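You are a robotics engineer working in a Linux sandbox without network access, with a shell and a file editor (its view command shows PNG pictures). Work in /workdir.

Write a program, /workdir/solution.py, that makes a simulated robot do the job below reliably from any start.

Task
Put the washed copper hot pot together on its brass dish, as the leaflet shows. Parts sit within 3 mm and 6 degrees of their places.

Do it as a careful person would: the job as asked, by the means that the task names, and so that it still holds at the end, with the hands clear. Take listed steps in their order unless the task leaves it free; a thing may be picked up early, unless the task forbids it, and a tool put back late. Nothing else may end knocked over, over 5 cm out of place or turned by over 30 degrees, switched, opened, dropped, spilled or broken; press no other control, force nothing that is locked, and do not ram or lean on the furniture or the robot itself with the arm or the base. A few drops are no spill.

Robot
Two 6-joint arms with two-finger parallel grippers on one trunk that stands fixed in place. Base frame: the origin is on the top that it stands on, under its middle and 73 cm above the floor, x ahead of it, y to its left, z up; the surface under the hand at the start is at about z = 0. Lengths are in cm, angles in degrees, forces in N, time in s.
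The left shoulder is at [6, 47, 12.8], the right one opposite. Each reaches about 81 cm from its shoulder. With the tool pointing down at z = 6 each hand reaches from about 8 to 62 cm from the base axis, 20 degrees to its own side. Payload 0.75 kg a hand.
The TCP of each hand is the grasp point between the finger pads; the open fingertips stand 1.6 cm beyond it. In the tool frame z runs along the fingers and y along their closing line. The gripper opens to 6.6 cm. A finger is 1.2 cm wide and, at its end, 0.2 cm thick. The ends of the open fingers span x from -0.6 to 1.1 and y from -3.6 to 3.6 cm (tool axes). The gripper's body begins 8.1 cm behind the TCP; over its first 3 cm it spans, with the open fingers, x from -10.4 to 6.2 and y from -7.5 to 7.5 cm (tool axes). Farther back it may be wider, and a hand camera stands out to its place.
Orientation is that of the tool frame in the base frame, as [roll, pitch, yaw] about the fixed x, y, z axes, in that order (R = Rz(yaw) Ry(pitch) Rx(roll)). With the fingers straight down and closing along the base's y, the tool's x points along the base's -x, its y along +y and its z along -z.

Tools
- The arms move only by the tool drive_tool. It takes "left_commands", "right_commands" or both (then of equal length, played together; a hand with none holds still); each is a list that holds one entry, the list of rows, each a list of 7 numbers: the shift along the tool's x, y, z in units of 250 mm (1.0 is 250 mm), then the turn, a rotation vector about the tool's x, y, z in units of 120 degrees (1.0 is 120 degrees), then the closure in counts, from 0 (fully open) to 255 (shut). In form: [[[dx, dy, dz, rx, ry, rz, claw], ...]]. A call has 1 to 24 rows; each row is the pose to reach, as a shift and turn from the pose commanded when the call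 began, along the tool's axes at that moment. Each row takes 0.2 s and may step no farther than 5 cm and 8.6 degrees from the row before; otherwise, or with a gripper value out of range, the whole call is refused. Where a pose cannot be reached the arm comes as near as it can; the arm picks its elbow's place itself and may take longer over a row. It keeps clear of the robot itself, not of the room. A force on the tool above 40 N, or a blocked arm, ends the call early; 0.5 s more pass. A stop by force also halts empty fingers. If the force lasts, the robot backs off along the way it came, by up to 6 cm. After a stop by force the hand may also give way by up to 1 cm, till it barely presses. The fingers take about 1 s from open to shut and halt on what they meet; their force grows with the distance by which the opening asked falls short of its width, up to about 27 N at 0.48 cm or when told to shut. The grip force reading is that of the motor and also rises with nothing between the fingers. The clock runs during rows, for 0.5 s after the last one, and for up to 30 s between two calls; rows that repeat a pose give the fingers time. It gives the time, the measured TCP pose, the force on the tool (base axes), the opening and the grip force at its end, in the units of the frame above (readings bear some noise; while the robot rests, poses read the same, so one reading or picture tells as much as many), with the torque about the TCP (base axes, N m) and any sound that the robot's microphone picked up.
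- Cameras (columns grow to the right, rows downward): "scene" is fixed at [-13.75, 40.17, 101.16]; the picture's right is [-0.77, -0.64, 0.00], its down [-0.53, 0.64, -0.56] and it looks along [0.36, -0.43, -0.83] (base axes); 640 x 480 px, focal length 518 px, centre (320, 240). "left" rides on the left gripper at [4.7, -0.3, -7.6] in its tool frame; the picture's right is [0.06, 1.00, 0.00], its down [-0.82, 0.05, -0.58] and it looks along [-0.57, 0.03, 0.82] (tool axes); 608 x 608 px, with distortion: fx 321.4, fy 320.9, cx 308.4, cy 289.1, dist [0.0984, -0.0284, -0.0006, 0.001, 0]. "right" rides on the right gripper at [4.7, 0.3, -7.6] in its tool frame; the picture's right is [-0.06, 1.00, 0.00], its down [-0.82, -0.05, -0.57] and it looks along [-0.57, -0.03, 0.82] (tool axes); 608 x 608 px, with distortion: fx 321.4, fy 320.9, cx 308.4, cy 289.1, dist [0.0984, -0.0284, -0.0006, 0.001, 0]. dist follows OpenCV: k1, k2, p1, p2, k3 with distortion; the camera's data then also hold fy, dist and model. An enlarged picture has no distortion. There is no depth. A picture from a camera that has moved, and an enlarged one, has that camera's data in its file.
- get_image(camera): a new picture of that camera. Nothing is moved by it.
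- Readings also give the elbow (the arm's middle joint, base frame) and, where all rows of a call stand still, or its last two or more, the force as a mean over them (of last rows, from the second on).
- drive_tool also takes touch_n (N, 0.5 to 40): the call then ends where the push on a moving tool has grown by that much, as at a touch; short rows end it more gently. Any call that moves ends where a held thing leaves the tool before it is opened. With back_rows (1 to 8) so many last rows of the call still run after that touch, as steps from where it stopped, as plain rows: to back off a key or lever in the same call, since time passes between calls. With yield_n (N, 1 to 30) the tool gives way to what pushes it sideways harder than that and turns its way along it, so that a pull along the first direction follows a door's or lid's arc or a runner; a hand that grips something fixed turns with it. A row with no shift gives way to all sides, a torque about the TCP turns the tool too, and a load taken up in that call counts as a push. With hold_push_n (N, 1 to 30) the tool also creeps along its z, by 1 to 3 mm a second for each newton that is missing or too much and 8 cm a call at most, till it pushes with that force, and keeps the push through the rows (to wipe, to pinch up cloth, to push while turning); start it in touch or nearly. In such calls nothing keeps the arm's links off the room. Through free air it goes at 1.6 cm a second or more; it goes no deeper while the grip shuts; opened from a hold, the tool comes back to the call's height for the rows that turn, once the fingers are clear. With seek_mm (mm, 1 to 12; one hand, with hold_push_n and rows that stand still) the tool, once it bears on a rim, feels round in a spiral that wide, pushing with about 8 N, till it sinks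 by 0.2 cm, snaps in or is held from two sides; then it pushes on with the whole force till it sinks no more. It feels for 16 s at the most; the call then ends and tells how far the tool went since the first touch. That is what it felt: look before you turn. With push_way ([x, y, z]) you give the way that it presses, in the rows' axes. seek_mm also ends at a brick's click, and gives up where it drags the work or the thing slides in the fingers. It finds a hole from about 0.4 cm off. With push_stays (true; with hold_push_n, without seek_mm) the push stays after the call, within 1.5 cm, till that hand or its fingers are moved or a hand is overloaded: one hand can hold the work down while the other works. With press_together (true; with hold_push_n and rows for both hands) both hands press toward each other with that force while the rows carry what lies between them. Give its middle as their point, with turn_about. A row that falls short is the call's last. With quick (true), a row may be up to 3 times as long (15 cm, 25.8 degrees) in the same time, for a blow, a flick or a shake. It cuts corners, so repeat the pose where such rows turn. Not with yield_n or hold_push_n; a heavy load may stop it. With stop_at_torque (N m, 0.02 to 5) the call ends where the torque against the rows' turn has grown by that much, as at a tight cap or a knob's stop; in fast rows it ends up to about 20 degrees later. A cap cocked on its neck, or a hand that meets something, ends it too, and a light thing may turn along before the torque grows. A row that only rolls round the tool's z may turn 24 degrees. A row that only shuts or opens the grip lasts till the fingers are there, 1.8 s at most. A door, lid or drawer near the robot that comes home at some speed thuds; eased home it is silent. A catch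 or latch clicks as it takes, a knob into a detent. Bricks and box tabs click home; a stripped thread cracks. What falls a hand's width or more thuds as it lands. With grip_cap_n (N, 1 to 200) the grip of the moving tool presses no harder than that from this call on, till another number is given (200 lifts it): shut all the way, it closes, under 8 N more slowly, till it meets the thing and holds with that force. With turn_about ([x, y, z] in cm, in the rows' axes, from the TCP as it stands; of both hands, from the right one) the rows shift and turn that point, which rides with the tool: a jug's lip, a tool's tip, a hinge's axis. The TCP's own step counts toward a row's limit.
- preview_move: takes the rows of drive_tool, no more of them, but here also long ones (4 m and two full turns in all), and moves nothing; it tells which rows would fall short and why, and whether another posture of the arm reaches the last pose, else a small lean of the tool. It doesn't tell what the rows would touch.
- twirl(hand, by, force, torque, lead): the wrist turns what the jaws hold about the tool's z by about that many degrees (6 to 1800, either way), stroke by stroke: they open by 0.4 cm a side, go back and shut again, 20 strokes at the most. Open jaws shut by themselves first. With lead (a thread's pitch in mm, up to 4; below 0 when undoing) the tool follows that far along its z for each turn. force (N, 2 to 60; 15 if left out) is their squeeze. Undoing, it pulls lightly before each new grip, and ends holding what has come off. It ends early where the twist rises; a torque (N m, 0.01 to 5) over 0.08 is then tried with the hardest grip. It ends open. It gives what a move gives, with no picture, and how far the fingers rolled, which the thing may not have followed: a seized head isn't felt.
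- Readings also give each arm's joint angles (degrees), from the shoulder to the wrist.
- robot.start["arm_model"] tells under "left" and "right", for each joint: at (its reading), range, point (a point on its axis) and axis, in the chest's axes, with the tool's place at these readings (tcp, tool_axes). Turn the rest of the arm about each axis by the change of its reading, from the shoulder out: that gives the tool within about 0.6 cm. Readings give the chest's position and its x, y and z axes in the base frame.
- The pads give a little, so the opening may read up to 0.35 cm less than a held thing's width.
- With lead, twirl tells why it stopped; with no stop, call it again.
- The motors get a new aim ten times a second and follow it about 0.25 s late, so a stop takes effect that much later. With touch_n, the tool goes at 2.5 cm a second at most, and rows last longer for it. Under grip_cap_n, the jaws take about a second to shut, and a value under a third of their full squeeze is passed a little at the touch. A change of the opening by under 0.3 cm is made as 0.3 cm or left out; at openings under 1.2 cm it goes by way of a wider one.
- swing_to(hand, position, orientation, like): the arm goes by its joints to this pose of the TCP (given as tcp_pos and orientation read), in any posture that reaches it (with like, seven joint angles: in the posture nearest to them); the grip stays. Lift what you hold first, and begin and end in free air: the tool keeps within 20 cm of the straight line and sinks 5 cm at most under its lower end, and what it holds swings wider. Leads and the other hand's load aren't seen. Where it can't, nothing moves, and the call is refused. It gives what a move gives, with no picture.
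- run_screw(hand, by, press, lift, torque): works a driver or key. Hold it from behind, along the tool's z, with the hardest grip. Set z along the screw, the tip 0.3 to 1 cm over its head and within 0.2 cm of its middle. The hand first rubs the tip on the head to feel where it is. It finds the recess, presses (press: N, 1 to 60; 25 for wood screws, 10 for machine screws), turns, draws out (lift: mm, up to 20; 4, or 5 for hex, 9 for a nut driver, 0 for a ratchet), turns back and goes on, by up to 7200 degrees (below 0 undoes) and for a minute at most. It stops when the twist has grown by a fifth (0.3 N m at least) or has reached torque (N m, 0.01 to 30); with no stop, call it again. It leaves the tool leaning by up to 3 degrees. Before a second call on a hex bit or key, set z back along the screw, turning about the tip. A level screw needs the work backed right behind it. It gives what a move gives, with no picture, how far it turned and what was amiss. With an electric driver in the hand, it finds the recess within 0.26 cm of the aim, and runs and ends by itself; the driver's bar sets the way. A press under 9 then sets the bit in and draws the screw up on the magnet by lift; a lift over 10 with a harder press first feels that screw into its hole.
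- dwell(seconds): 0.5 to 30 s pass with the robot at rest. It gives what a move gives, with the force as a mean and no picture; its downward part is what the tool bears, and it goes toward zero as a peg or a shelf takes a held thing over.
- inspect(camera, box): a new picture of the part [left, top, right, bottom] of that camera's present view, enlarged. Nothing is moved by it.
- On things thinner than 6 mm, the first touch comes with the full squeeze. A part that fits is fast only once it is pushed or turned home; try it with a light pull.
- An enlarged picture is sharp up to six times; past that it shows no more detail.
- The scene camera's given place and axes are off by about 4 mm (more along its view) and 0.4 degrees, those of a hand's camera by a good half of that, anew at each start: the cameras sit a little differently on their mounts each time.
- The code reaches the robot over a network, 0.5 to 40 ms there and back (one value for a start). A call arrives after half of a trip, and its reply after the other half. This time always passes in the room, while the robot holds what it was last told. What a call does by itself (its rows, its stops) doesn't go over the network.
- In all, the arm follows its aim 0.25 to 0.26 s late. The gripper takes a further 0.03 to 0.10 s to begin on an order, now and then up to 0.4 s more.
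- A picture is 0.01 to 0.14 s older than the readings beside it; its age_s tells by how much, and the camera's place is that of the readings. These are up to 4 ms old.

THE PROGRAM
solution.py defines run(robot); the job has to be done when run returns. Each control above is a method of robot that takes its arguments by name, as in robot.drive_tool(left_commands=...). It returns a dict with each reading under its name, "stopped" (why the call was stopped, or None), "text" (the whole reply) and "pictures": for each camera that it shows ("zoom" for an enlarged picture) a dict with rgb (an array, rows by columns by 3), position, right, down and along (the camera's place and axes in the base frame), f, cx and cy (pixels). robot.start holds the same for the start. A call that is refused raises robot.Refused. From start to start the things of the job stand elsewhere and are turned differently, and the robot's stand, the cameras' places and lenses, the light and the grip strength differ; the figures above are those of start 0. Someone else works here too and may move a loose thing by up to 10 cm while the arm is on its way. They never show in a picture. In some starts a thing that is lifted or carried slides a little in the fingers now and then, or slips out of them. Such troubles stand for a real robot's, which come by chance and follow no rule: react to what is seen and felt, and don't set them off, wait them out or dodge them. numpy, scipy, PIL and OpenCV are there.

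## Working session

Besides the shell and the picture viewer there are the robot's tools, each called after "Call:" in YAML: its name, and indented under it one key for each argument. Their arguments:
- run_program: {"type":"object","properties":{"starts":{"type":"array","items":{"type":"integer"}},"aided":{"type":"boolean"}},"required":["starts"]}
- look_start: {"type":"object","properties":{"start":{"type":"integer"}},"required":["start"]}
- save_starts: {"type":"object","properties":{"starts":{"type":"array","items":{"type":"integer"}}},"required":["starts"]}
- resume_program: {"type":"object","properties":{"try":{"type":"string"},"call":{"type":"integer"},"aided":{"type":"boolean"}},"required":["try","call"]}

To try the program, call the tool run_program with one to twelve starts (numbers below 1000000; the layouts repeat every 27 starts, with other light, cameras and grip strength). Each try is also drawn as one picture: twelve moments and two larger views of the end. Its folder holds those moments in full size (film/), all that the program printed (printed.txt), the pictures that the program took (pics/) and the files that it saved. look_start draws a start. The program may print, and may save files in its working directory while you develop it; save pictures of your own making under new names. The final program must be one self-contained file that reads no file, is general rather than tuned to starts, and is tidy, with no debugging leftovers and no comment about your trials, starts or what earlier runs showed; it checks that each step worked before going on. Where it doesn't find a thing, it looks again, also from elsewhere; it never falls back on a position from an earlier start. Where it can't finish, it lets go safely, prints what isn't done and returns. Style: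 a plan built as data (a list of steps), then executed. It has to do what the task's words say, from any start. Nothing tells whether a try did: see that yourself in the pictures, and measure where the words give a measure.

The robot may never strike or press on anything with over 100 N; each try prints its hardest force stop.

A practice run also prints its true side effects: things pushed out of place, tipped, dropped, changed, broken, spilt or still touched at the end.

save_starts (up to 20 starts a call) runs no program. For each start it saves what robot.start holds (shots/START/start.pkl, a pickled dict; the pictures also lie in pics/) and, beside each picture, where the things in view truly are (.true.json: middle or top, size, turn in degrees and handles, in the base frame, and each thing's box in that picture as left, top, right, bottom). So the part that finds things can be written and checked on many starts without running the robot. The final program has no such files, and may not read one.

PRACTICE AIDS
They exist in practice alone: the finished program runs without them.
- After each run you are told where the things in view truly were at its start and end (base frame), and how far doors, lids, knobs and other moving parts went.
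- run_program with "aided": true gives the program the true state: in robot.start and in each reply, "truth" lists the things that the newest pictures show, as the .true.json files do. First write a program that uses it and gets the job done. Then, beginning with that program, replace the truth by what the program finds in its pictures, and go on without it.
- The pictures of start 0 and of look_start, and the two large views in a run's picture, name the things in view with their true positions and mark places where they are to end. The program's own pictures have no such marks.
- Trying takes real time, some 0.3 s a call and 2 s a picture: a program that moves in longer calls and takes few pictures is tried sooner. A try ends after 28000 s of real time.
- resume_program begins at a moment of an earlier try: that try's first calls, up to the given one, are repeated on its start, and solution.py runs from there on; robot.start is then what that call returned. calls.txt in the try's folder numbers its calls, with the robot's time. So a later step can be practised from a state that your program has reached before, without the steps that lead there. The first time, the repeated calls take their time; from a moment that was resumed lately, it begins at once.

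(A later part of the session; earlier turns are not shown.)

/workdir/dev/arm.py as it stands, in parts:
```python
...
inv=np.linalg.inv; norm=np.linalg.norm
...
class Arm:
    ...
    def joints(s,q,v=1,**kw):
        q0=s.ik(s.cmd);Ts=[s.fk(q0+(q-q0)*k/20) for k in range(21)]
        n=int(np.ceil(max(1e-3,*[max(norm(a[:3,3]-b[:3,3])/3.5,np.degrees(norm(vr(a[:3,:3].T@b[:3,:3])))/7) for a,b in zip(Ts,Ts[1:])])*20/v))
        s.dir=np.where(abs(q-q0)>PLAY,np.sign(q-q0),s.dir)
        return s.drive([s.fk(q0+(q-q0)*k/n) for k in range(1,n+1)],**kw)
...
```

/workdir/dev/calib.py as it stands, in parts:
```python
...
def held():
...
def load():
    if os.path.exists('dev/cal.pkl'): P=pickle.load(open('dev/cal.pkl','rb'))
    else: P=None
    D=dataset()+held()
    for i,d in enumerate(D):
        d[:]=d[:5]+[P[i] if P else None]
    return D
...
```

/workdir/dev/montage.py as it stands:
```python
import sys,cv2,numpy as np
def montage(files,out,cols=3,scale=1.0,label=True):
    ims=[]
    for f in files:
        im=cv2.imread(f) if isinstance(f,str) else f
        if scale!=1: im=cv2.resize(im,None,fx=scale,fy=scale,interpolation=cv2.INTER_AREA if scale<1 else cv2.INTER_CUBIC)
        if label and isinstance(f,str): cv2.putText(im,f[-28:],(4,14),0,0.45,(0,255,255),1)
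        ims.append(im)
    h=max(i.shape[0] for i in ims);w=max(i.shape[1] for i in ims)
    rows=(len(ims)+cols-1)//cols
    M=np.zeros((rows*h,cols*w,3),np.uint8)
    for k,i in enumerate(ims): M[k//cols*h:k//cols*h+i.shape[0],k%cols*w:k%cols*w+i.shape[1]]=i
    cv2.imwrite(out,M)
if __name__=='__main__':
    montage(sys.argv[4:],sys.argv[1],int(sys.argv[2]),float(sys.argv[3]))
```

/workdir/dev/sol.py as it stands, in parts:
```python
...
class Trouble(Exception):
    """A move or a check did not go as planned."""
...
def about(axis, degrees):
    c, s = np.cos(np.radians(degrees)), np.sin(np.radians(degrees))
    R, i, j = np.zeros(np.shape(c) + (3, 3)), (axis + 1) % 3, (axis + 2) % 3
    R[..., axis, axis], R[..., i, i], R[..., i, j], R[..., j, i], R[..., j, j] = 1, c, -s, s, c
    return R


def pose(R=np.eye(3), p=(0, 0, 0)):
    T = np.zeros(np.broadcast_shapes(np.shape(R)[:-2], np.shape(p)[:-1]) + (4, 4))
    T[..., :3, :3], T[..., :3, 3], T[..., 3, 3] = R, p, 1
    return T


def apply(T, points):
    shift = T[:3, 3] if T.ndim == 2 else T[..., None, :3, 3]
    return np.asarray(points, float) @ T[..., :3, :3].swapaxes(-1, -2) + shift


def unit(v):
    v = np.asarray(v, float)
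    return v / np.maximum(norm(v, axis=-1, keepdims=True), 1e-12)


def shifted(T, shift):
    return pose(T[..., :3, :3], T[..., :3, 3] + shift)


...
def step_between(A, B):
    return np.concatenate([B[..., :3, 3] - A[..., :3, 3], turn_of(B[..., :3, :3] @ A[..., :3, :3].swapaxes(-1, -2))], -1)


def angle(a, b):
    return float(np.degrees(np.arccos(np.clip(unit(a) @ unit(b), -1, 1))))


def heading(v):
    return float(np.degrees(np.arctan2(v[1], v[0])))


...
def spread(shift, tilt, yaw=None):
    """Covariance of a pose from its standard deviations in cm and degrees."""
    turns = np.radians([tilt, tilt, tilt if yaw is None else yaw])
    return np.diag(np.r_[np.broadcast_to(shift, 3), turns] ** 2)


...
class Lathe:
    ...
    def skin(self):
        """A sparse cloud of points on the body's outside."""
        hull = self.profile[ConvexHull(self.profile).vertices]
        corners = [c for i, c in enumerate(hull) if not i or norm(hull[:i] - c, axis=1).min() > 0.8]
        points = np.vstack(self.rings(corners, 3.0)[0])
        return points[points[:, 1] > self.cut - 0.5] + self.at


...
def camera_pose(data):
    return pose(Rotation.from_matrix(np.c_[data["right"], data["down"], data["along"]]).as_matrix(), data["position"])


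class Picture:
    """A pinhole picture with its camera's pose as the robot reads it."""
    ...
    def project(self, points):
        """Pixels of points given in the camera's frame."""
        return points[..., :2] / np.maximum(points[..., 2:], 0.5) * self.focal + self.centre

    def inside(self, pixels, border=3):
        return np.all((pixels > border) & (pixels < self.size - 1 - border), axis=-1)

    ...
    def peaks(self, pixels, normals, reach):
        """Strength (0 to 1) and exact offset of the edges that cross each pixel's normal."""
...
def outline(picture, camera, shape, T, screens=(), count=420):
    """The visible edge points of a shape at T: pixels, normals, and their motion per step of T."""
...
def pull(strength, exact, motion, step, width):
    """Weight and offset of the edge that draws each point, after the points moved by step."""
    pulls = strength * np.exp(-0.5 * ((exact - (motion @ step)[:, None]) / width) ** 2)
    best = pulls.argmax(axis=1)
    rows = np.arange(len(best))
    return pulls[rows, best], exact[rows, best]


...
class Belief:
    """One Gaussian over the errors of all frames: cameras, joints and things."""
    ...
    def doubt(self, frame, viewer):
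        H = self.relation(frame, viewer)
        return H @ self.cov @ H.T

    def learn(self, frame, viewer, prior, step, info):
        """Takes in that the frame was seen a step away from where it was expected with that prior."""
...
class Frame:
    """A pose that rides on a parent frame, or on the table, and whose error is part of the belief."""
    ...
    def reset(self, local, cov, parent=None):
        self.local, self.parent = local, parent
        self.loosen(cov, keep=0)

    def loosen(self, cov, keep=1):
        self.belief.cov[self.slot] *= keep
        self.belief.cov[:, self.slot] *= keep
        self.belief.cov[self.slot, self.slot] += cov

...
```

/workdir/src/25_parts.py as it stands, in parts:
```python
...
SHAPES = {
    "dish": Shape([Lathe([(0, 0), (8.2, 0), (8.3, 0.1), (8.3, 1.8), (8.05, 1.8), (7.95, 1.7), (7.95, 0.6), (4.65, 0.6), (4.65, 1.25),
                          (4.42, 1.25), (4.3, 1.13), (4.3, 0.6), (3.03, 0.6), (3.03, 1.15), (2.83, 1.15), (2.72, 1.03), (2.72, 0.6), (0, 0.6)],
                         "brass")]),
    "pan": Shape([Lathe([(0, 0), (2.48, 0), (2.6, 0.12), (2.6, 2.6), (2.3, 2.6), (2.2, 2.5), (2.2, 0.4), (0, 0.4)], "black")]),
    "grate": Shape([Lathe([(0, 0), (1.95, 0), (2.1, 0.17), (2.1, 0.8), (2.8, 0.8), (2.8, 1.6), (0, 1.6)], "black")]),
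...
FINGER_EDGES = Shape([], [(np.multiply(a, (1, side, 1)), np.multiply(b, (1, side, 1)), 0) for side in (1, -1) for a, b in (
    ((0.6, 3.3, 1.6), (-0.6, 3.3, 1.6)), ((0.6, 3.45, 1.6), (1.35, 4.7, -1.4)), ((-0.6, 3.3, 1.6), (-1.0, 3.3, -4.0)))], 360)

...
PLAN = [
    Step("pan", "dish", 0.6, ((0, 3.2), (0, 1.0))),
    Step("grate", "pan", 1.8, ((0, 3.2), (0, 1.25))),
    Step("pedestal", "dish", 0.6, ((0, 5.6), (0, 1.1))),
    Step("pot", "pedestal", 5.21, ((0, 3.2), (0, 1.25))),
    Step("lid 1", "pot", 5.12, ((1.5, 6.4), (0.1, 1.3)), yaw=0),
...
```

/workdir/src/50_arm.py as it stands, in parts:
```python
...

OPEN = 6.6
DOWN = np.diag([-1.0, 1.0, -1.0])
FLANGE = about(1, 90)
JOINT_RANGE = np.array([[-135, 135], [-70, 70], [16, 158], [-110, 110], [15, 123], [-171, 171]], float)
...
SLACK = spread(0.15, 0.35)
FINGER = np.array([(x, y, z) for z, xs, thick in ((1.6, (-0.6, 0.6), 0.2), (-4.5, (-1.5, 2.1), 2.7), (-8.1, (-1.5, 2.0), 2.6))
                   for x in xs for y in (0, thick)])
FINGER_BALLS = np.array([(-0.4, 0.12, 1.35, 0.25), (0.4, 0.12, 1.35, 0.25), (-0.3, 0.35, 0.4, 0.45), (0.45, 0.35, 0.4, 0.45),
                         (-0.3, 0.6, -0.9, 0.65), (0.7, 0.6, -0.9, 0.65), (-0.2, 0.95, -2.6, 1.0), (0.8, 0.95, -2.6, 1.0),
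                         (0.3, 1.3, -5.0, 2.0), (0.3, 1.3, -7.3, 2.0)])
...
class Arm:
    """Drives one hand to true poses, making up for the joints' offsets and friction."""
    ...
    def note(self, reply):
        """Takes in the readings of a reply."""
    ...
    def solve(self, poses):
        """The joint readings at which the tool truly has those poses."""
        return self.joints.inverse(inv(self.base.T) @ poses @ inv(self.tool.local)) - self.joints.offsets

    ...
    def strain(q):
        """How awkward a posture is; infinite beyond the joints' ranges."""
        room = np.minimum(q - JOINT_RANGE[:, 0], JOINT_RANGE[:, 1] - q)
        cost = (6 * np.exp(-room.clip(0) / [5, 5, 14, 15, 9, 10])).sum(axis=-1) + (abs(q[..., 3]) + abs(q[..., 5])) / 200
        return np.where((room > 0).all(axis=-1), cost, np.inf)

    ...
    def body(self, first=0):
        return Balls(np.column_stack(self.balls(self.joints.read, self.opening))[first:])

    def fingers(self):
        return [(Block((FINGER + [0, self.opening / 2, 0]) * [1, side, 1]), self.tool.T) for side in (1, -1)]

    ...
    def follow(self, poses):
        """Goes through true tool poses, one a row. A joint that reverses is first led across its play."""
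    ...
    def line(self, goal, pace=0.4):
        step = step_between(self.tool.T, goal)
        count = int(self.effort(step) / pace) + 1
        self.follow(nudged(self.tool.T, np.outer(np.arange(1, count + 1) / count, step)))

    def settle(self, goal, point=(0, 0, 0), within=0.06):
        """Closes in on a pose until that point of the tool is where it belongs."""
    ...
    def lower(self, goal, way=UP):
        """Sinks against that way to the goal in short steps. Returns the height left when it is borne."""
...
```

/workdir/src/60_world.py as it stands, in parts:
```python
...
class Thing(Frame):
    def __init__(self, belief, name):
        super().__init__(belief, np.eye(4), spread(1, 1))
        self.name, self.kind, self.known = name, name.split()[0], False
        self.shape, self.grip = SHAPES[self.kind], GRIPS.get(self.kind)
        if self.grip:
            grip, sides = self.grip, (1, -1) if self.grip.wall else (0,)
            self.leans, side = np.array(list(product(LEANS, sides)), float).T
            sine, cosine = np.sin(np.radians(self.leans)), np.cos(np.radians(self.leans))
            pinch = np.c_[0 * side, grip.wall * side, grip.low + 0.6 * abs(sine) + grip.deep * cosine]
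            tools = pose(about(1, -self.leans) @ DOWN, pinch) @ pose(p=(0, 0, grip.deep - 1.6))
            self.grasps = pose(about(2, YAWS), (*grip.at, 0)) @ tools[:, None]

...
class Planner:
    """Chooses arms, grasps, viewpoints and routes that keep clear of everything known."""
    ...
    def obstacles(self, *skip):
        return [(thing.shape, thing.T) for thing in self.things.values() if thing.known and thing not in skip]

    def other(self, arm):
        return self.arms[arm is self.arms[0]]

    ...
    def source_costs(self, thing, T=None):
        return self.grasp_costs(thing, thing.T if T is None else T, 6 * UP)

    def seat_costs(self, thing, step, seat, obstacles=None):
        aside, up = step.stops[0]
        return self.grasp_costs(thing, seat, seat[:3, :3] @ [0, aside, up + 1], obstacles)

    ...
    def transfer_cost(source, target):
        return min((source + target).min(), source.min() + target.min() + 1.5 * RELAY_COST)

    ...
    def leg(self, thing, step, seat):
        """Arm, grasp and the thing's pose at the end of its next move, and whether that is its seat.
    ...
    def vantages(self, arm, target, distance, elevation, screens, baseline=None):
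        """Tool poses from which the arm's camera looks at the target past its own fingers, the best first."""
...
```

View /workdir/dev/m1.png

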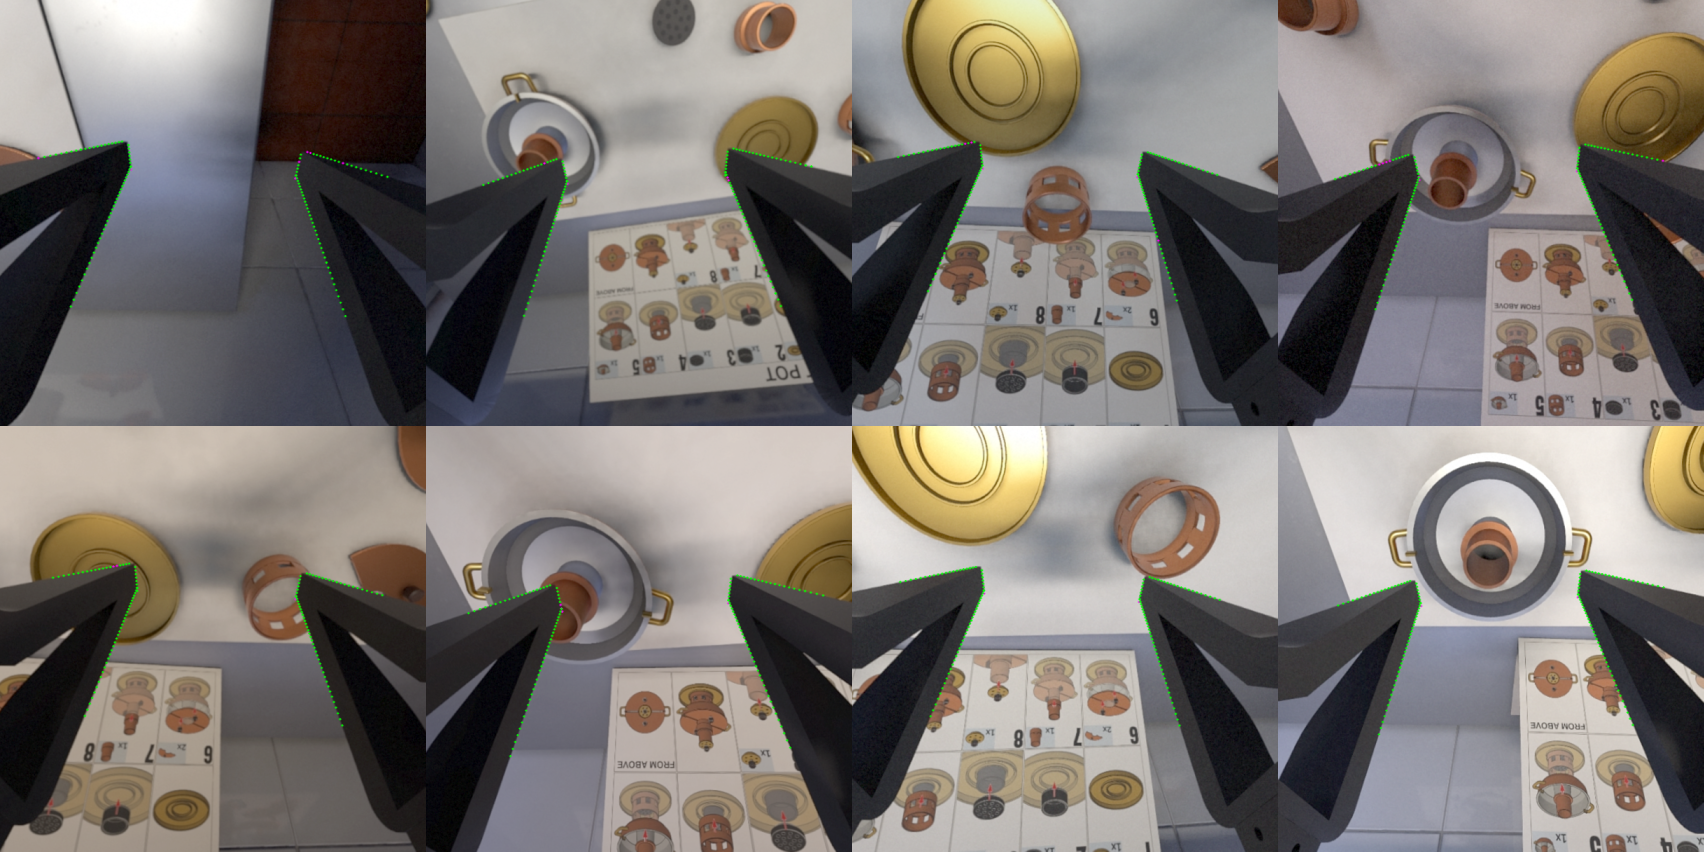

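```bash
cd /workdir; export OMP_NUM_THREADS=1
python3 - <<'E'
s=open('src/25_parts.py').read()
s=s.replace("((0.6, 3.3, 1.6), (-0.6, 3.3, 1.6)), ((0.6, 3.45, 1.6), (1.35, 4.7, -1.4)), ((-0.6, 3.3, 1.6), (-1.0, 3.3, -4.0))","((0.78, 3.3, 1.6), (-0.2, 3.32, 1.6)), ((0.8, 3.45, 1.6), (1.43, 4.7, -1.4)), ((-0.19, 3.3, 1.6), (-1.12, 3.3, -4.0))")
open('src/25_parts.py','w').write(s)
s=open('src/50_arm.py').read()
s=s.replace("((1.6, (-0.6, 0.6), 0.2), (-4.5, (-1.5, 2.1), 2.7), (-8.1, (-1.5, 2.0), 2.6))","((1.6, (-0.25, 0.8), 0.2), (-4.5, (-1.3, 2.1), 2.7), (-8.1, (-1.4, 2.0), 2.6))")
s=s.replace("""(-0.4, 0.12, 1.35, 0.25), (0.4, 0.12, 1.35, 0.25), (-0.3, 0.35, 0.4, 0.45), (0.45, 0.35, 0.4, 0.45),
                         (-0.3, 0.6, -0.9, 0.65), (0.7, 0.6, -0.9, 0.65), (-0.2, 0.95, -2.6, 1.0), (0.8, 0.95, -2.6, 1.0),""","""(-0.05, 0.12, 1.35, 0.25), (0.6, 0.12, 1.35, 0.25), (-0.05, 0.35, 0.4, 0.45), (0.65, 0.35, 0.4, 0.45),
                         (-0.05, 0.6, -0.9, 0.65), (0.75, 0.6, -0.9, 0.65), (0, 0.95, -2.6, 1.0), (0.8, 0.95, -2.6, 1.0),""")
s=s.replace("OPEN = 6.6\n","OPEN = 6.6\nFINGERTIP = np.array([0.28, 0, 1.6])\n")
open('src/50_arm.py','w').write(s)
s=open('src/60_world.py').read()
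s=s.replace("@ pose(p=(0, 0, grip.deep - 1.6))","@ pose(p=grip.deep * UP - FINGERTIP)").replace("grip.low + 0.6 * abs(sine)","grip.low + 0.5 * abs(sine)")
open('src/60_world.py','w').write(s)
E
cat > src/70_sight.py <<'E'


# ---------------------------------------------------------------- looking

class Sight:
    """Takes pictures and brings what they show into the belief. A camera is named by its arm, or None."""

    def __init__(self, robot, belief, planner):
        self.robot, self.belief, self.planner = robot, belief, planner
        self.scene = Frame(belief, camera_pose(robot.start["pictures"]["scene"]), spread(0.55, 0.4))
        for arm in planner.arms:
            if arm.opening > OPEN - 0.1:
                picture = self.wrap(arm, robot.start["pictures"][arm.side])
                self.measure(picture, arm.tool, FINGER_EDGES, spread(0.02, 0.1), [], 0.5)

    def wrap(self, arm, data):
        picture = Picture(data)
        read = arm.reading @ arm.mount if arm else camera_pose(self.robot.start["pictures"]["scene"])
        picture.arm, picture.eye, picture.offset = arm, arm.camera if arm else self.scene, inv(read) @ picture.pose
        return picture

    def snap(self, arm, centre=None, radius=0):
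        """A picture, enlarged round a sphere if one is given."""
        name = arm.side if arm else "scene"
        lens, box = self.robot.start["pictures"][name], None
        size = np.array(lens["rgb"].shape[1::-1])
        if centre is not None:
            local = apply(inv((arm.camera if arm else self.scene).T), centre)
            ray = local[:2] / max(local[2], 1)
            k1, k2 = (lens.get("dist") or (0, 0))[:2]
            middle = ray * (1 + k1 * (ray @ ray) + k2 * (ray @ ray) ** 2) * lens["f"] + [lens["cx"], lens["cy"]]
            half = max(radius / max(local[2], 1) * lens["f"] * np.sqrt(1 + ray @ ray), size.min() / 12)
            if half < 0.36 * size.min():
                middle = middle.clip(half, size - half)
                box = [float(v) for v in (*(middle - half), *(middle + half))]
        reply = self.robot.inspect(camera=name, box=box) if box else self.robot.get_image(camera=name)
        for each in self.planner.arms:
            if each.side + "_tcp_pos" in reply:
                each.note(reply)
        return self.wrap(arm, reply["pictures"]["zoom" if box else name])

    def screens(self, viewer, *skip):
        """Whatever may stand between that camera and a thing."""
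        screens = self.planner.obstacles(*skip)
        for arm in self.planner.arms:
            screens += arm.fingers() + ([] if arm is viewer else [(arm.body(2 * len(FINGER_BALLS)), np.eye(4))])
        return screens

    def measure(self, picture, frame, shape, blur, screens, need):
        prior = self.belief.doubt(frame, picture.eye) + blur
        found = fit(picture, picture.eye.T @ picture.offset, shape, frame.T, prior, screens)
        found.good = found.support > need and found.count >= 25
        if found.good:
            self.belief.learn(frame, picture.eye, prior, step_between(frame.T, found.T), found.info)
        return found

    def track(self, picture, thing, need=0.3):
        """Fits a thing near where it is believed to be. Returns whether it was seen there."""
        ray = thing.middle - picture.eye.T[:3, 3]
        blur = spread(0.012 + 0.3 * norm(ray) / picture.focal[0], 0.35)
        blur[:3, :3] += np.outer(ray, ray) * (0.02 / thing.shape.radius) ** 2
        return self.measure(picture, thing, thing.shape, blur, self.screens(picture.arm, thing), need).good

    def in_view(self, picture):
        """The known things that lie in a picture, those that look largest first."""
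        view = inv(picture.eye.T @ picture.offset)
        places = {thing: apply(view, thing.middle) for thing in self.planner.things.values() if thing.known}
        things = [thing for thing, p in places.items() if 4 < p[2] and picture.inside(picture.project(p), 0)]
        return sorted(things, key=lambda thing: norm(places[thing]) / thing.shape.radius)
E
cat > src/80_job.py <<'E'


# ---------------------------------------------------------------- the job

class Job:
    def __init__(self, robot):
        belief = Belief()
        self.arms = [Arm(robot, belief, side) for side in ("left", "right")]
        self.things = {name: Thing(belief, name) for name in ["dish"] + [step.part for step in PLAN]}
        self.planner = Planner(self.arms, self.things)
        self.sight = Sight(robot, belief, self.planner)
        self.built = []

    def travel(self, arm, goal):
        arm.follow(self.planner.route(arm, goal))

    def park(self, arm):
        home = pose(DOWN, arm.shoulder[:3, 3] + [21, 0, 13])
        if norm(arm.tool.T[:3, 3] - home[:3, 3]) > 3:
            self.travel(arm, home)

    def face(self, arm, target, distance, elevation, screens, baseline=None):
        """Brings an empty hand's camera to look at the target. Returns whether there was a way."""
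        for tool in self.planner.vantages(arm, target, distance, elevation, screens, baseline)[:4]:
            try:
                route = self.planner.route(arm, tool)
            except Trouble:
                continue
            arm.follow(route)
            if arm.claw:
                arm.grip(OPEN)
            return True
        return False

    def seat(self, step):
        return self.things[step.on].T @ pose(about(2, step.yaw or 0), step.rise * UP)

    def misfit(self, step):
        """How far the part is from its seat: sideways, and in height or tilt at its rim."""
        thing = self.things[step.part]
        miss = inv(self.seat(step)) @ thing.T
        aside = norm(miss[:2, 3]) + (0 if step.yaw is None else 0.5 * thing.shape.radius * abs(miss[1, 0]))
        return aside, abs(miss[2, 3]) + thing.shape.radius * np.radians(angle(miss[:3, 2], UP))

    def pick(self, arm, thing, grasp):
        grip, planned = thing.grip, thing.T
        clear = (thing.shape.skin[:, 2].max() - grip.low + 1.2) * UP
        self.park(self.planner.other(arm))
        high = shifted(planned @ grasp, 7 * UP)
        for extra in np.arange(max(14 - high[2, 3], 0), -4, -1):
            if np.isfinite(arm.strain(arm.solve(shifted(high, extra * UP)))):
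                break
        self.travel(arm, shifted(high, extra * UP))
        if arm.claw:
            arm.grip(OPEN)
        picture = self.sight.snap(arm)
        thing.loosen(spread(0.2, 2))
        seen = [each for each in self.sight.in_view(picture) if self.sight.track(picture, each)]
        if thing not in seen:
            raise Trouble(f"the {thing.name} is not where it was")
        arm.settle(shifted(thing.T @ grasp, clear), within=0.15)
        thing.loosen(spread(0.15, 1.5))
        if not self.sight.track(self.sight.snap(arm), thing):
            raise Trouble(f"the {thing.name} is not under the hand")
        if grip.room < OPEN:
            arm.grip(grip.room)
        goal = thing.T @ grasp
        arm.settle(shifted(goal, clear), within=0.12)
        if arm.lower(goal) > 0.4:
            raise Trouble(f"the fingers met something above the {thing.name}")
        arm.settle(goal, within=0.12)
        arm.grip(0)
        if abs(arm.opening - grip.width) > 0.22:
            arm.grip(grip.room)
            raise Trouble(f"the fingers did not close on the {thing.name}")
        thing.reset(inv(grasp), spread(0.2, 3), arm.tool)
        arm.held = thing
        arm.line(shifted(arm.tool.T, 3.5 * UP), pace=0.25)

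    def watch(self, arms, step):
        """Measures a part against the stack with those arms' cameras. Returns the number that saw both."""
        thing, base = self.things[step.part], self.things[step.on]
        stack = [base] + [each for each in (base.parent, self.things["dish"]) if each and each is not base]
        stack = list(dict.fromkeys(stack))
        centre = (thing.middle + base.middle) / 2
        radius = max(each.shape.span + norm(each.middle - centre) for each in (thing, base))
        thing.loosen(spread(0.1, 1.2))
        self.things["dish"].loosen(spread((0.05, 0.05, 0), 0, 0.3))
        count = 0
        for arm in arms:
            picture = self.sight.snap(arm, centre, radius)
            seen = [each for each in stack + [thing] if self.sight.track(picture, each)]
            count += thing in seen and len(seen) > 1
        return count

    def place(self, arm, step, goal):
        thing, base, helper = self.things[step.part], self.things[step.on], self.planner.other(arm)
        seat = inv(base.T) @ goal

        def tool(aside, up):
            return base.T @ seat @ pose(p=(0, aside, up)) @ inv(thing.local)

        self.travel(arm, tool(*step.stops[0]))
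        target = goal[:3, 3] + UP
        screens = self.sight.screens(helper, thing, self.things["dish"], *[self.things[done.part] for done in self.built])
        screens = [screen for screen in screens if not isinstance(screen[0], Block)]
        eyes = [helper] * self.face(helper, target, 24, 28, screens, unit(arm.camera.T[:3, 3] - target)) + [arm]
        self.watch(eyes, step)
        aside, up = step.stops[-1]
        arm.settle(tool(*step.stops[0]), thing.local[:3, 3], within=0.15)
        arm.settle(tool(aside + step.stops[0][0] / 3, up + 1), thing.local[:3, 3], within=0.15)
        for _ in range(4):
            arm.settle(tool(aside, up), thing.local[:3, 3])
            before = tool(aside, up)
            seen = self.watch(eyes, step)
            miss = apply(tool(aside, up) @ thing.local, thing.shape.skin) - apply(thing.T, thing.shape.skin)
            if seen and norm(miss[:, :2], axis=1).max() < 0.16 and abs(miss[:, 2]).max() < 0.35:
                break
        arm.settle(tool(aside, up), thing.local[:3, 3], within=0.05)
        left = arm.lower(tool(aside / 2, 0))
        self.watch(eyes, step)
        if self.misfit(step)[1] > 0.4 + 0.02 * thing.shape.radius:
            arm.line(tool(*step.stops[0]))
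            raise Trouble(f"the {thing.name} did not go down into its seat")
        self.release(arm, base)
        if not self.watch(eyes, step):
            raise Trouble(f"the {thing.name} was not seen on its seat")
        aside, height = self.misfit(step)
        if aside > 0.3 or height > 0.25 + 0.01 * thing.shape.radius:
            raise Trouble(f"the {thing.name} does not sit right")
        local = thing.local
        thing.reset(pose(about(2, heading(local[:3, 0])), (*local[:2, 3], step.rise)), spread((0.04, 0.04, 0.02), 0.2, 0.5), base)
        self.built.append(step)

    def set_down(self, arm, goal):
        thing = arm.held
        self.travel(arm, shifted(goal, 3 * UP) @ inv(thing.local))
        picture = self.sight.snap(arm)
        for each in self.sight.in_view(picture):
            self.sight.track(picture, each)
        arm.settle(shifted(goal, 1.2 * UP) @ inv(thing.local), thing.local[:3, 3], within=0.2)
        arm.lower(shifted(goal, -0.5 * UP) @ inv(thing.local))
        self.release(arm, None)

    def release(self, arm, base):
        thing, arm.held = arm.held, None
        thing.reset(inv(base.T) @ thing.T if base else thing.T, spread(0.15, 2) if base else spread(0.5, 3), base)
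        arm.grip(thing.grip.room)
        tool = arm.tool.T
        clear = thing.shape.skin[:, 2].max() - thing.grip.low + 1.5
        for share in 0.25, 0.6, 1:
            arm.line(shifted(tool, share * clear * UP), pace=0.2)
        arm.grip(OPEN)

    def match_lids(self, step):
        """Gives each lid the side of the pot that is easier for it."""
        first, second = self.things["lid 1"], self.things["lid 2"]
        sources = [self.planner.source_costs(lid) for lid in (first, second)]
        seats = [self.planner.seat_costs(first, step, self.seat(step) @ pose(about(2, yaw))) for yaw in (0, 180)]
        costs = np.minimum([[self.planner.transfer_cost(source, seat) for seat in seats] for source in sources], 200)
        if np.trace(costs[::-1]) < np.trace(costs):
            first.name, second.name = second.name, first.name
            self.things.update({lid.name: lid for lid in (first, second)})

    def assemble(self, step):
        if step.yaw == 0:
            self.match_lids(step)
        thing = self.things[step.part]
        for _ in range(3):
            arm, grasp, goal, final = self.planner.leg(thing, step, self.seat(step))
            self.pick(arm, thing, grasp)
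            if final:
                return self.place(arm, step, goal)
            self.set_down(arm, goal)


def run(robot):
    job = Job(robot)
    job.survey()
    for step in PLAN:
        job.assemble(step)
    for arm in job.arms:
        job.park(arm)
E
cat > dev/hooks.py <<'E'


# ================================================================ DEV HOOKS
import time as _time, pickle as _pickle, traceback as _tb
np.set_printoptions(precision=2, suppress=True, linewidth=200)
class _D: pass
D = _D()
def L(*a):
    print(f'[{D.calls}]', *a, file=D.log, flush=True)
def _key(n): return n.split()[-1]
_H = dict(dish=1.8, pan=2.6, grate=1.6, pedestal=6, pot=10, lid=3, pipe=6.6, damper=3.2)
def _truthpose(t):
    n = _key(t['name']); R = about(2, t['yaw']); c = np.array(t['centre'])
    if t['tilt']: R = about(1, -t['tilt']) @ R
    return pose(R, c - R @ [0, 4.4 if n == 'lid' else 0, _H[n] / 2])
class _Robot:
    def __init__(s, r): s.r = r; s.start = r.start; s.Refused = r.Refused
    def __getattr__(s, n):
        def call(**k):
            D.calls += 1; r = getattr(s.r, n)(**k); D.clock = r.get('clock')
            if r.get('truth'): D.truth = r['truth']
            extra = [l for l in r['text'].split('\n') if l and not l.startswith(('left_', 'right_', 'chest', 'clock'))]
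            if n == 'drive_tool' and (r['stopped'] or extra): L('TEXT', r['stopped'], extra)
            if n != 'drive_tool': D.pics += 1; D.last = list(r['pictures'].values())[0]
            return r
        return call
def _wrap(cls, name, before=None, after=None):
    f = getattr(cls, name)
    def g(*a, **k):
        if before: before(*a, **k)
        try: r = f(*a, **k)
        except Trouble as e:
            if not getattr(e, 'told', 0): L('TROUBLE in', name, e); e.told = 1
            raise
        if after: after(r, *a, **k)
        return r
    setattr(cls, name, g)
def _flush():
    if D.pic is not None:
        cv2.imwrite(f'v/{D.piccall:04d}_{D.tag}_{D.pic.arm.side[0] if D.pic.arm else "s"}.jpg', D.im, [1, 80])
    D.pic = None
def _canvas(picture):
    if D.pic is not picture:
        _flush(); D.pic, D.piccall, D.tag, D.row = picture, D.calls, D.phase, 0
        D.im = (255 * (picture.rgb[:, :, ::-1] / 255.) ** .6).astype(np.uint8).copy()
_measure = Sight.measure
def _m(self, picture, frame, shape, blur, screens, need):
    cam = picture.eye.T @ picture.offset; T0 = frame.T; prior = self.belief.doubt(frame, picture.eye) + blur
    f = _measure(self, picture, frame, shape, blur, screens, need)
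    _canvas(picture); name = getattr(frame, 'name', 'fingers'); st = step_between(T0, f.T)
    px, n, m = outline(picture, cam, shape, f.T, screens)
    if len(px):
        s, e = picture.peaks(px, n, 4); w = pull(s, e, m, np.zeros(6), 1.)[0]
        for p, k in zip(px, w): cv2.circle(D.im, tuple(np.rint(p * 8).astype(int)), 7, ((0, 255, 0) if f.good else (255, 255, 0)) if k > .3 else (255, 0, 255), -1, cv2.LINE_AA, 3)
    D.row += 1; cv2.putText(D.im, f'{name} {f.support:.2f}', (4, 14 + 16 * D.row), 0, .5, (0, 255, 255), 1)
    L('   fit', picture.arm.side[0] if picture.arm else 's', name, 'OK ' if f.good else 'BAD', f'{f.support:.2f}/{f.count} step', st[:3], np.degrees(st[3:]).round(1), f'chi {np.sqrt(st @ inv(prior) @ st):.1f} sd {np.sqrt(np.trace(prior[:3, :3]) / 3):.2f}')
    return f
Sight.measure = _m
def _phase(p): D.phase = p.replace(' ', '')
def _rel(job, step):
    th = job.things[step.part]; m = inv(job.seat(step)) @ th.T; sd = np.sqrt(np.diag(th.belief.doubt(th, job.things[step.on])))
    return f'rel {m[:3, 3]} tilt {angle(m[:3, 2], UP):.1f} yaw {heading(m[:3, 0]):.1f} sd {sd[:3]} misfit {np.array(job.misfit(step))}'
_wrap(Job, 'pick', lambda s, arm, th, g: (_phase('pick' + th.name), L('PICK', th.name, arm.side, 'lean', round(float(np.degrees(np.arcsin(g[2, 0])))), th.T[:3, 3], 'tilt', round(angle(th.T[:3, 2], UP)), 'q', arm.solve(th.T @ g).round(), 't', D.clock)))
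_wrap(Job, 'place', lambda s, arm, st, *a: (_phase('place' + st.part), L('PLACE', st.part, arm.side)))
_wrap(Job, 'set_down', lambda s, arm, g: (_phase('down' + arm.held.name), L('SETDOWN', g[:3, 3])))
_wrap(Job, 'watch', None, lambda r, s, arms, step: L('  watch', r, _rel(s, step)))
_wrap(Job, 'release', lambda s, arm, base: L('  release'))
_wrap(Planner, 'route', None, lambda r, s, arm, goal: L('  route', arm.side, len(r), 'to', goal[:3, 3], 'zmax', r[:, 2, 3].max().round(1), 'q', arm.solve(goal).round()))
_wrap(Arm, 'grip', None, lambda r, s, o: L('  grip', o, '->', s.opening))
def _c0(s, *a, **k): D.c0 = D.calls
_wrap(Arm, 'settle', _c0, lambda r, s, goal, point=(0, 0, 0), within=.06: L('  settle', D.calls - D.c0, 'calls, off', apply(s.tool.T, point) - apply(goal, point), f'{np.degrees(norm(step_between(goal, s.tool.T)[3:])):.1f}', 'lag', s.aim - s.joints.read))
_wrap(Arm, 'lower', _c0, lambda r, s, goal, *a, **k: L('  lower', D.calls - D.c0, 'calls, off', (s.tool.T - goal)[:3, 3], 'lag', s.aim - s.joints.read, 'play', s.play))
if not hasattr(Job, 'survey'):
    def _survey(self):
        for arm in self.arms: self.park(arm)
        self.sight.snap(None); tr = list(self.sight.robot.start['truth']) + D.truth; rng = np.random.default_rng(0)
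        for t in tr:
            n = _key(t['name'])
            if n not in SHAPES: continue
            T = _truthpose(t)
            if n == 'lid': n = 'lid 2' if self.things['lid 1'].known and norm((self.things['lid 1'].T - T)[:3, 3]) > 1 else 'lid 1'
            th = self.things[n]
            if not th.known: th.known = True; th.reset(shifted(T, rng.normal(size=3) * [.3, .3, 0]), spread((.5, .5, .05), .3, 2) if n == 'dish' else spread((.5, .5, .3), 3, 3))
        for arm in self.arms:
            self.face(arm, self.things['dish'].T[:3, 3], 40, 50, [])
            picture = self.sight.snap(arm)
            for th in self.sight.in_view(picture): self.sight.track(picture, th)
            self.park(arm)
    Job.survey = _survey
_run = run
def run(robot):
    import os; os.makedirs('v', exist_ok=True)
    D.log, D.calls, D.pics, D.pic, D.phase, D.truth, D.clock = open('log.txt', 'w'), 0, 0, None, 'start', [], 0
    t0 = _time.time(); c0 = _time.process_time()
    try: _run(_Robot(robot))
    except Exception: L(_tb.format_exc()); print(_tb.format_exc()[-400:])
    finally: _flush()
    print(f'calls {D.calls} pics {D.pics} wall {_time.time() - t0:.0f} cpu {_time.process_time() - c0:.0f} clock {D.clock}')
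E
cat > dev/build.py <<'E'
import glob,os,sys
def source(dev=False):
    return ''.join(open(f).read() for f in sorted(glob.glob('/workdir/src/*.py')))+(open('/workdir/dev/hooks.py').read() if dev else '')
if __name__=='__main__':
    open('/workdir/solution.py','w').write(source(sys.argv[1:]!=['final']))
E
python3 dev/build.py; python3 -c "import solution"
```

```text
(no output)
```

Call:
run_program:
  starts: [3]
  aided: true

```text
start 3: the program ran to its end; ended at 60 s after 26 calls; force stops 0; side effects: pot ash is still touched; picture: runs/011_start3/film.png
truly, at the start (base frame, cm): brass dish middle [30.9, -1.8, 1.7], turned 0.0 degrees; ash pan middle [17.2, 8.5, 1.9], turned 18.0 degrees; charcoal grate middle [16.7, -1.9, 1.3], turned -104.0 degrees; copper pedestal middle [36.7, 17.9, 3.8], turned -57.0 degrees; copper pot middle [40.2, -26.2, 5.8], turned -90.0 degrees; half lid middle [36.6, 42.3, 2.3], turned -87.0 degrees; half lid middle [19.7, 33.3, 2.3], turned -122.0 degrees; chimney pipe middle [16.5, -13.9, 3.8], turned -125.0 degrees; damper middle [26.2, -45.6, 2.4], turned -42.0 degrees; white prep board middle [35.6, -0.7, 0.4], turned -90.0 degrees; hot pot leaflet middle [65.7, -1.2, 13.3], turned -92.0 degrees
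truly, at the end (base frame, cm): brass dish middle [30.9, -1.8, 1.7], turned 0.0 degrees; ash pan middle [30.3, -1.8, 5.9], turned 121.0 degrees; charcoal grate middle [16.7, -1.9, 1.3], turned -104.0 degrees; copper pedestal middle [36.7, 17.9, 3.8], turned -57.0 degrees; copper pot middle [40.2, -26.2, 5.8], turned -90.0 degrees; half lid middle [36.6, 42.3, 2.3], turned -87.0 degrees; half lid middle [19.7, 33.3, 2.3], turned -122.0 degrees; chimney pipe middle [16.5, -13.9, 3.8], turned -125.0 degrees; damper middle [26.2, -45.6, 2.4], turned -42.0 degrees; white prep board middle [35.6, -0.7, 0.4], turned -90.0 degrees; hot pot leaflet middle [65.7, -1.2, 13.3], turned -92.0 degrees
lution.py", line 1218, in g
    try: r = f(*a, **k)
             ~^^^^^^^^^
  File "solution.py", line 1095, in watch
    picture = self.sight.snap(arm, centre, radius)
  File "solution.py", line 965, in snap
    k1, k2 = (lens.get("dist") or (0, 0))[:2]
              ^^^^^^^^^^^^^^^^^^^^^^^^^^
ValueError: The truth value of an array with more than one element is ambiguous. Use a.any() or a.all()

calls 26 pics 5 wall 23 cpu 1 clock 60.5
```

```bash
cd /workdir; sed -i 's/k1, k2 = (lens.get("dist") or (0, 0))\[:2\]/k1, k2 = lens.get("dist", (0, 0))[:2]/' src/70_sight.py; python3 dev/build.py; wc -l src/*; cat runs/011_start3/log.txt | cut -c1-190 | head -70; python3 -c "
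import pickle;print({k:(v if k!='rgb' else v.shape) for k,v in pickle.load(open('shots/3/start.pkl','rb'))['pictures']['scene'].items()})"
```

```text
   91 src/10_geometry.py
  141 src/20_shapes.py
   79 src/25_parts.py
  136 src/30_vision.py
   67 src/40_belief.py
  197 src/50_arm.py
  224 src/60_world.py
   69 src/70_sight.py
  183 src/80_job.py
 1187 total
[0]    fit l fingers OK  0.93/120 step [-0.1  -0.19 -0.43] [-0.   0.1 -0.2] chi 2.4 sd 0.20
[0]    fit r fingers OK  0.94/120 step [ 0.12  0.25 -0.03] [-0.1  0.   0.1] chi 1.6 sd 0.20
[0]   route left 21 to [27.   46.99 25.81] zmax 25.8 q [  0. -17. 100.   0.  97.  -0.]
[1] TEXT None ["left joints allow a turn about the tool's z of: [170.0, -170.0]"]
[2] TEXT None ["left joints allow a turn about the tool's z of: [170.0, -170.0]"]
[2]   route right 12 to [ 27.   -47.01  25.81] zmax 25.8 q [  0. -17. 100.   0.  97.  -0.]
[3] TEXT None ["right joints allow a turn about the tool's z of: [170.0, -170.0]"]
[4]   route left 20 to [24.33 10.65 21.94] zmax 25.7 q [-63.   4.  93.   0.  56.   3.]
[5] TEXT None ["left joints allow a turn about the tool's z of: [170.0, -170.0]"]
[6]    fit l dish OK  0.51/964 step [-1.4  -0.62  0.69] [-3.6  2.7  3.3] chi 2.3 sd 1.68
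[6]    fit l pot OK  0.50/494 step [ 0.33  0.61 -0.29] [0.7 0.8 1.5] chi 1.2 sd 0.80
[6]    fit l grate OK  0.80/132 step [-0.56 -0.03 -0.1 ] [0.4 0.6 0.2] chi 1.0 sd 0.56
[6]    fit l pipe OK  0.61/31 step [-0.66  0.45 -0.08] [-0.4 -0.4 -0.4] chi 1.4 sd 0.55
[6]    fit l damper OK  0.44/96 step [-0.64  0.42 -0.35] [-2.  -0.3 -0.5] chi 1.5 sd 0.67
[6]   route left 20 to [27.   46.99 25.81] zmax 25.8 q [  1. -18. 100.  -3.  97.  -2.]
[7] TEXT None ["left joints allow a turn about the tool's z of: [170.0, -170.0]"]
[7]   route right 18 to [ 23.94 -14.12  22.16] zmax 25.6 q [61. -3. 99. -0. 57. -3.]
[8] TEXT None ["right joints allow a turn about the tool's z of: [170.0, -170.0]"]
[9]    fit r dish OK  0.55/964 step [0.28 0.4  0.42] [ 2.2 -0.7 -0.6] chi 2.1 sd 1.63
[9]    fit r lid 2 OK  0.78/41 step [ 1.36 -0.13 -0.31] [ 2.5  2.3 -1.3] chi 2.0 sd 0.85
[9]    fit r lid 1 OK  0.52/199 step [ 0.57 -0.38 -0.34] [1.4 0.9 0.4] chi 1.4 sd 0.59
[9]    fit r grate OK  0.78/129 step [ 0.03  0.45 -0.05] [-0.7 -0.3 -0.7] chi 1.7 sd 0.26
[9]    fit r pedestal OK  0.51/324 step [0.42 0.13 0.02] [ 0.3  0.1 -0. ] chi 0.8 sd 0.51
[9]    fit r pan OK  0.61/133 step [0.01 0.18 0.18] [-0.2  1.4 -0.1] chi 0.8 sd 0.51
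[9]   route right 19 to [ 27.   -47.01  25.81] zmax 25.8 q [  1. -18. 101.  -1.  96.   4.]
[10] TEXT None ["right joints allow a turn about the tool's z of: [170.0, -170.0]"]
[10] PICK pan left lean -10 [17.6   8.51  0.78] tilt 15 q [-77.  25.  99.   3.  51.  80.] t 26.4
[10]   route left 40 to [16.76  8.48 14.  ] zmax 25.6 q [-77.  17.  88.   2.  69.  82.]
[11] TEXT None ["left joints allow a turn about the tool's z of: [130.0, -210.0]"]
[12] TEXT None ["left joints allow a turn about the tool's z of: [90.0, -250.0]"]
[13]    fit l pan OK  0.54/385 step [-0.26 -0.19 -0.32] [-0.2  0.1 -0. ] chi 1.2 sd 0.41
[13]    fit l grate OK  0.75/110 step [-0.13 -0.16 -0.04] [ 0.1  0.1 -0.2] chi 0.9 sd 0.25
[13]    fit l pipe BAD 0.72/14 step [0.2  0.22 0.05] [0.8 0.4 0.5] chi 1.3 sd 0.31
[14] TEXT None ["left joints allow a turn about the tool's z of: [90.0, -250.0]"]
[14]   settle 1 calls, off [ 0.04 -0.11  0.22] 0.3 lag [-0.01  0.64  0.21 -0.56 -0.25 -0.08]
[15]    fit l pan OK  0.46/482 step [ 0.04 -0.09 -0.03] [ 0.1 -0.1  0. ] chi 0.4 sd 0.25
[15]   settle 0 calls, off [-0.   -0.01  0.24] 0.4 lag [-0.01  0.64  0.21 -0.56 -0.25 -0.08]
[16] TEXT None ["left joints allow a turn about the tool's z of: [90.0, -250.0]"]
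[17] TEXT None ["left joints allow a turn about the tool's z of: [90.0, -250.0]"]
[18] TEXT None ["left joints allow a turn about the tool's z of: [90.0, -250.0]"]
[19] TEXT None ["left joints allow a turn about the tool's z of: [90.0, -250.0]"]
[19]   lower 4 calls, off [-0.05  0.03 -0.08] lag [ 0.07  0.5   0.2  -0.75 -0.08  0.66] play [0.1  0.51 0.24 0.12 0.17 0.09]
[19]   settle 0 calls, off [-0.05  0.03 -0.08] 0.4 lag [ 0.07  0.5   0.2  -0.75 -0.08  0.66]
[20] TEXT None ["left joints allow a turn about the tool's z of: [90.0, -250.0]"]
[20]   grip 0 -> 4.96
[21] TEXT None ["left joints allow a turn about the tool's z of: [90.0, -250.0]"]
[21] PLACE pan left
[21]   route left 42 to [30.88 -1.91  7.42] zmax 8.9 q [-63.  45.  58.  -2.  65.  -7.]
[22] TEXT None ["left joints allow a turn about the tool's z of: [130.0, -210.0]"]
[23] TEXT None ["left joints allow a turn about the tool's z of: [180.0, -170.0]"]
[24] TEXT None ["left joints allow a turn about the tool's z of: [180.0, -160.0]"]
[24]   route right 28 to [ 34.63 -15.48  17.15] zmax 25.7 q [ 32.  17.  92.  40.  65. -90.]
[25] TEXT None ["right joints allow a turn about the tool's z of: [240.0, -110.0]"]
[26] TEXT None ["right joints allow a turn about the tool's z of: [260.0, -80.0]"]
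[26] Traceback (most recent call last):
  File "solution.py", line 1282, in run
    try: _run(_Robot(robot))
         ~~~~^^^^^^^^^^^^^^^
  File "solution.py", line 1185, in run
    job.assemble(step)
    ~~~~~~~~~~~~^^^^^^
  File "solution.py", line 1177, in assemble
    return self.place(arm, step, goal)
           ~~~~~~~~~~^^^^^^^^^^^^^^^^^
  File "solution.py", line 1218, in g
    try: r = f(*a, **k)
             ~^^^^^^^^^
  File "solution.py", line 1112, in place
    self.watch(eyes, step)
    ~~~~~~~~~~^^^^^^^^^^^^
{'position': array([-23.63,  91.23, 103.78]), 'right': array([-0.8776, -0.4793,  0.    ]), 'down': array([-0.3366,  0.6163, -0.712 ]), 'along': array([ 0.3413, -0.6248, -0.7022]), 'f': 659.4, 'cx': 320.0, 'cy': 240.0, 'age_s': 0.075, 'rgb': (480, 640, 3)}
```

```bash
cd /workdir; sed -i "s/if l and not l.startswith(('left_'/if l and 'joints allow' not in l and not l.startswith(('left_'/" dev/hooks.py; python3 dev/build.py
```

```text
(no output)
```

Call:
run_program:
  starts: [3]
  aided: true

```text
start 3: the program ran to its end; ended at 38 s after 16 calls; force stops 0; side effects: none; picture: runs/012_start3/film.png
truly, at the start (base frame, cm): brass dish middle [30.9, -1.8, 1.7], turned 0.0 degrees; ash pan middle [17.2, 8.5, 1.9], turned 18.0 degrees; charcoal grate middle [16.7, -1.9, 1.3], turned -104.0 degrees; copper pedestal middle [36.7, 17.9, 3.8], turned -57.0 degrees; copper pot middle [40.2, -26.2, 5.8], turned -90.0 degrees; half lid middle [36.6, 42.3, 2.3], turned -87.0 degrees; half lid middle [19.7, 33.3, 2.3], turned -122.0 degrees; chimney pipe middle [16.5, -13.9, 3.8], turned -125.0 degrees; damper middle [26.2, -45.6, 2.4], turned -42.0 degrees; white prep board middle [35.6, -0.7, 0.4], turned -90.0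 degrees; hot pot leaflet middle [65.7, -1.2, 13.3], turned -92.0 degrees
truly, at the end (base frame, cm): brass dish middle [30.9, -1.8, 1.7], turned 0.0 degrees; ash pan middle [12.4, 10.3, 1.3], turned 14.0 degrees; charcoal grate middle [16.7, -1.9, 1.3], turned -104.0 degrees; copper pedestal middle [36.7, 17.9, 3.8], turned -57.0 degrees; copper pot middle [40.2, -26.2, 5.8], turned -90.0 degrees; half lid middle [36.6, 42.3, 2.3], turned -87.0 degrees; half lid middle [19.7, 33.3, 2.3], turned -122.0 degrees; chimney pipe middle [16.5, -13.9, 3.8], turned -125.0 degrees; damper middle [26.2, -45.6, 2.4], turned -42.0 degrees; white prep board middle [35.6, -0.7, 0.4], turned -90.0 degrees
 run
    job.assemble(step)
    ~~~~~~~~~~~~^^^^^^
  File "solution.py", line 1175, in assemble
    self.pick(arm, thing, grasp)
    ~~~~~~~~~^^^^^^^^^^^^^^^^^^^
  File "solution.py", line 1218, in g
    try: r = f(*a, **k)
             ~^^^^^^^^^
  File "solution.py", line 1068, in pick
    raise Trouble(f"the {thing.name} is not under the hand")
<run_path>.Trouble: the pan is not under the hand

calls 16 pics 5 wall 15 cpu 1 clock None
```

```bash
cd /workdir; cat runs/012_start3/log.txt | cut -c1-190 | sed -n '18,30p'; ls runs/012_start3/v; cat runs/012_start3/calls.txt | cut -c1-120 | tail -8; python3 dev/montage.py dev/m1.png 4 0.7 runs/012_start3/v/00{06,09,1}*
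```

```text
[9]    fit r pan OK  0.64/127 step [0.02 0.13 0.19] [-0.2  2.2 -0.1] chi 0.9 sd 0.51
[9]   route right 19 to [ 27.   -47.01  25.81] zmax 25.8 q [  1. -18. 101.  -1.  96.   4.]
[10] PICK pan left lean -10 [17.61  8.48  0.78] tilt 14 q [-76.  25.  98.   2.  51.  81.] t 26.4
[10]   route left 40 to [16.8   8.45 14.  ] zmax 25.6 q [-76.  17.  88.   1.  70.  82.]
[13]    fit l pan OK  0.56/385 step [-0.26 -0.14 -0.31] [ 0.2 -0.6  0.1] chi 1.2 sd 0.41
[13]    fit l grate OK  0.75/109 step [-0.12 -0.18 -0.02] [ 0.2  0.2 -0.2] chi 1.0 sd 0.25
[13]    fit l pipe BAD 0.00/0 step [0. 0. 0.] [0. 0. 0.] chi 0.0 sd 0.31
[15]   settle 2 calls, off [-0.02 -0.   -0.14] 0.4 lag [ 0.38  0.49 -0.   -0.63  0.23  0.33]
[16]    fit l pan BAD 0.06/481 step [-0.4   0.15 -0.04] [ 0.5 -1.3 -0. ] chi 1.9 sd 0.25
[16] TROUBLE in pick the pan is not under the hand
[16] Traceback (most recent call last):
  File "solution.py", line 1282, in run
    try: _run(_Robot(robot))
0000_start_l.jpg
0000_start_r.jpg
0006_start_l.jpg
0009_start_r.jpg
0013_pickpan_l.jpg
0016_pickpan_l.jpg
9 21.8 s get_image
10 26.4 s drive_tool
11 30.9 s drive_tool
12 35.5 s drive_tool
13 35.5 s get_image
14 37.5 s drive_tool
15 38.2 s drive_tool
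16 38.2 s get_image
```

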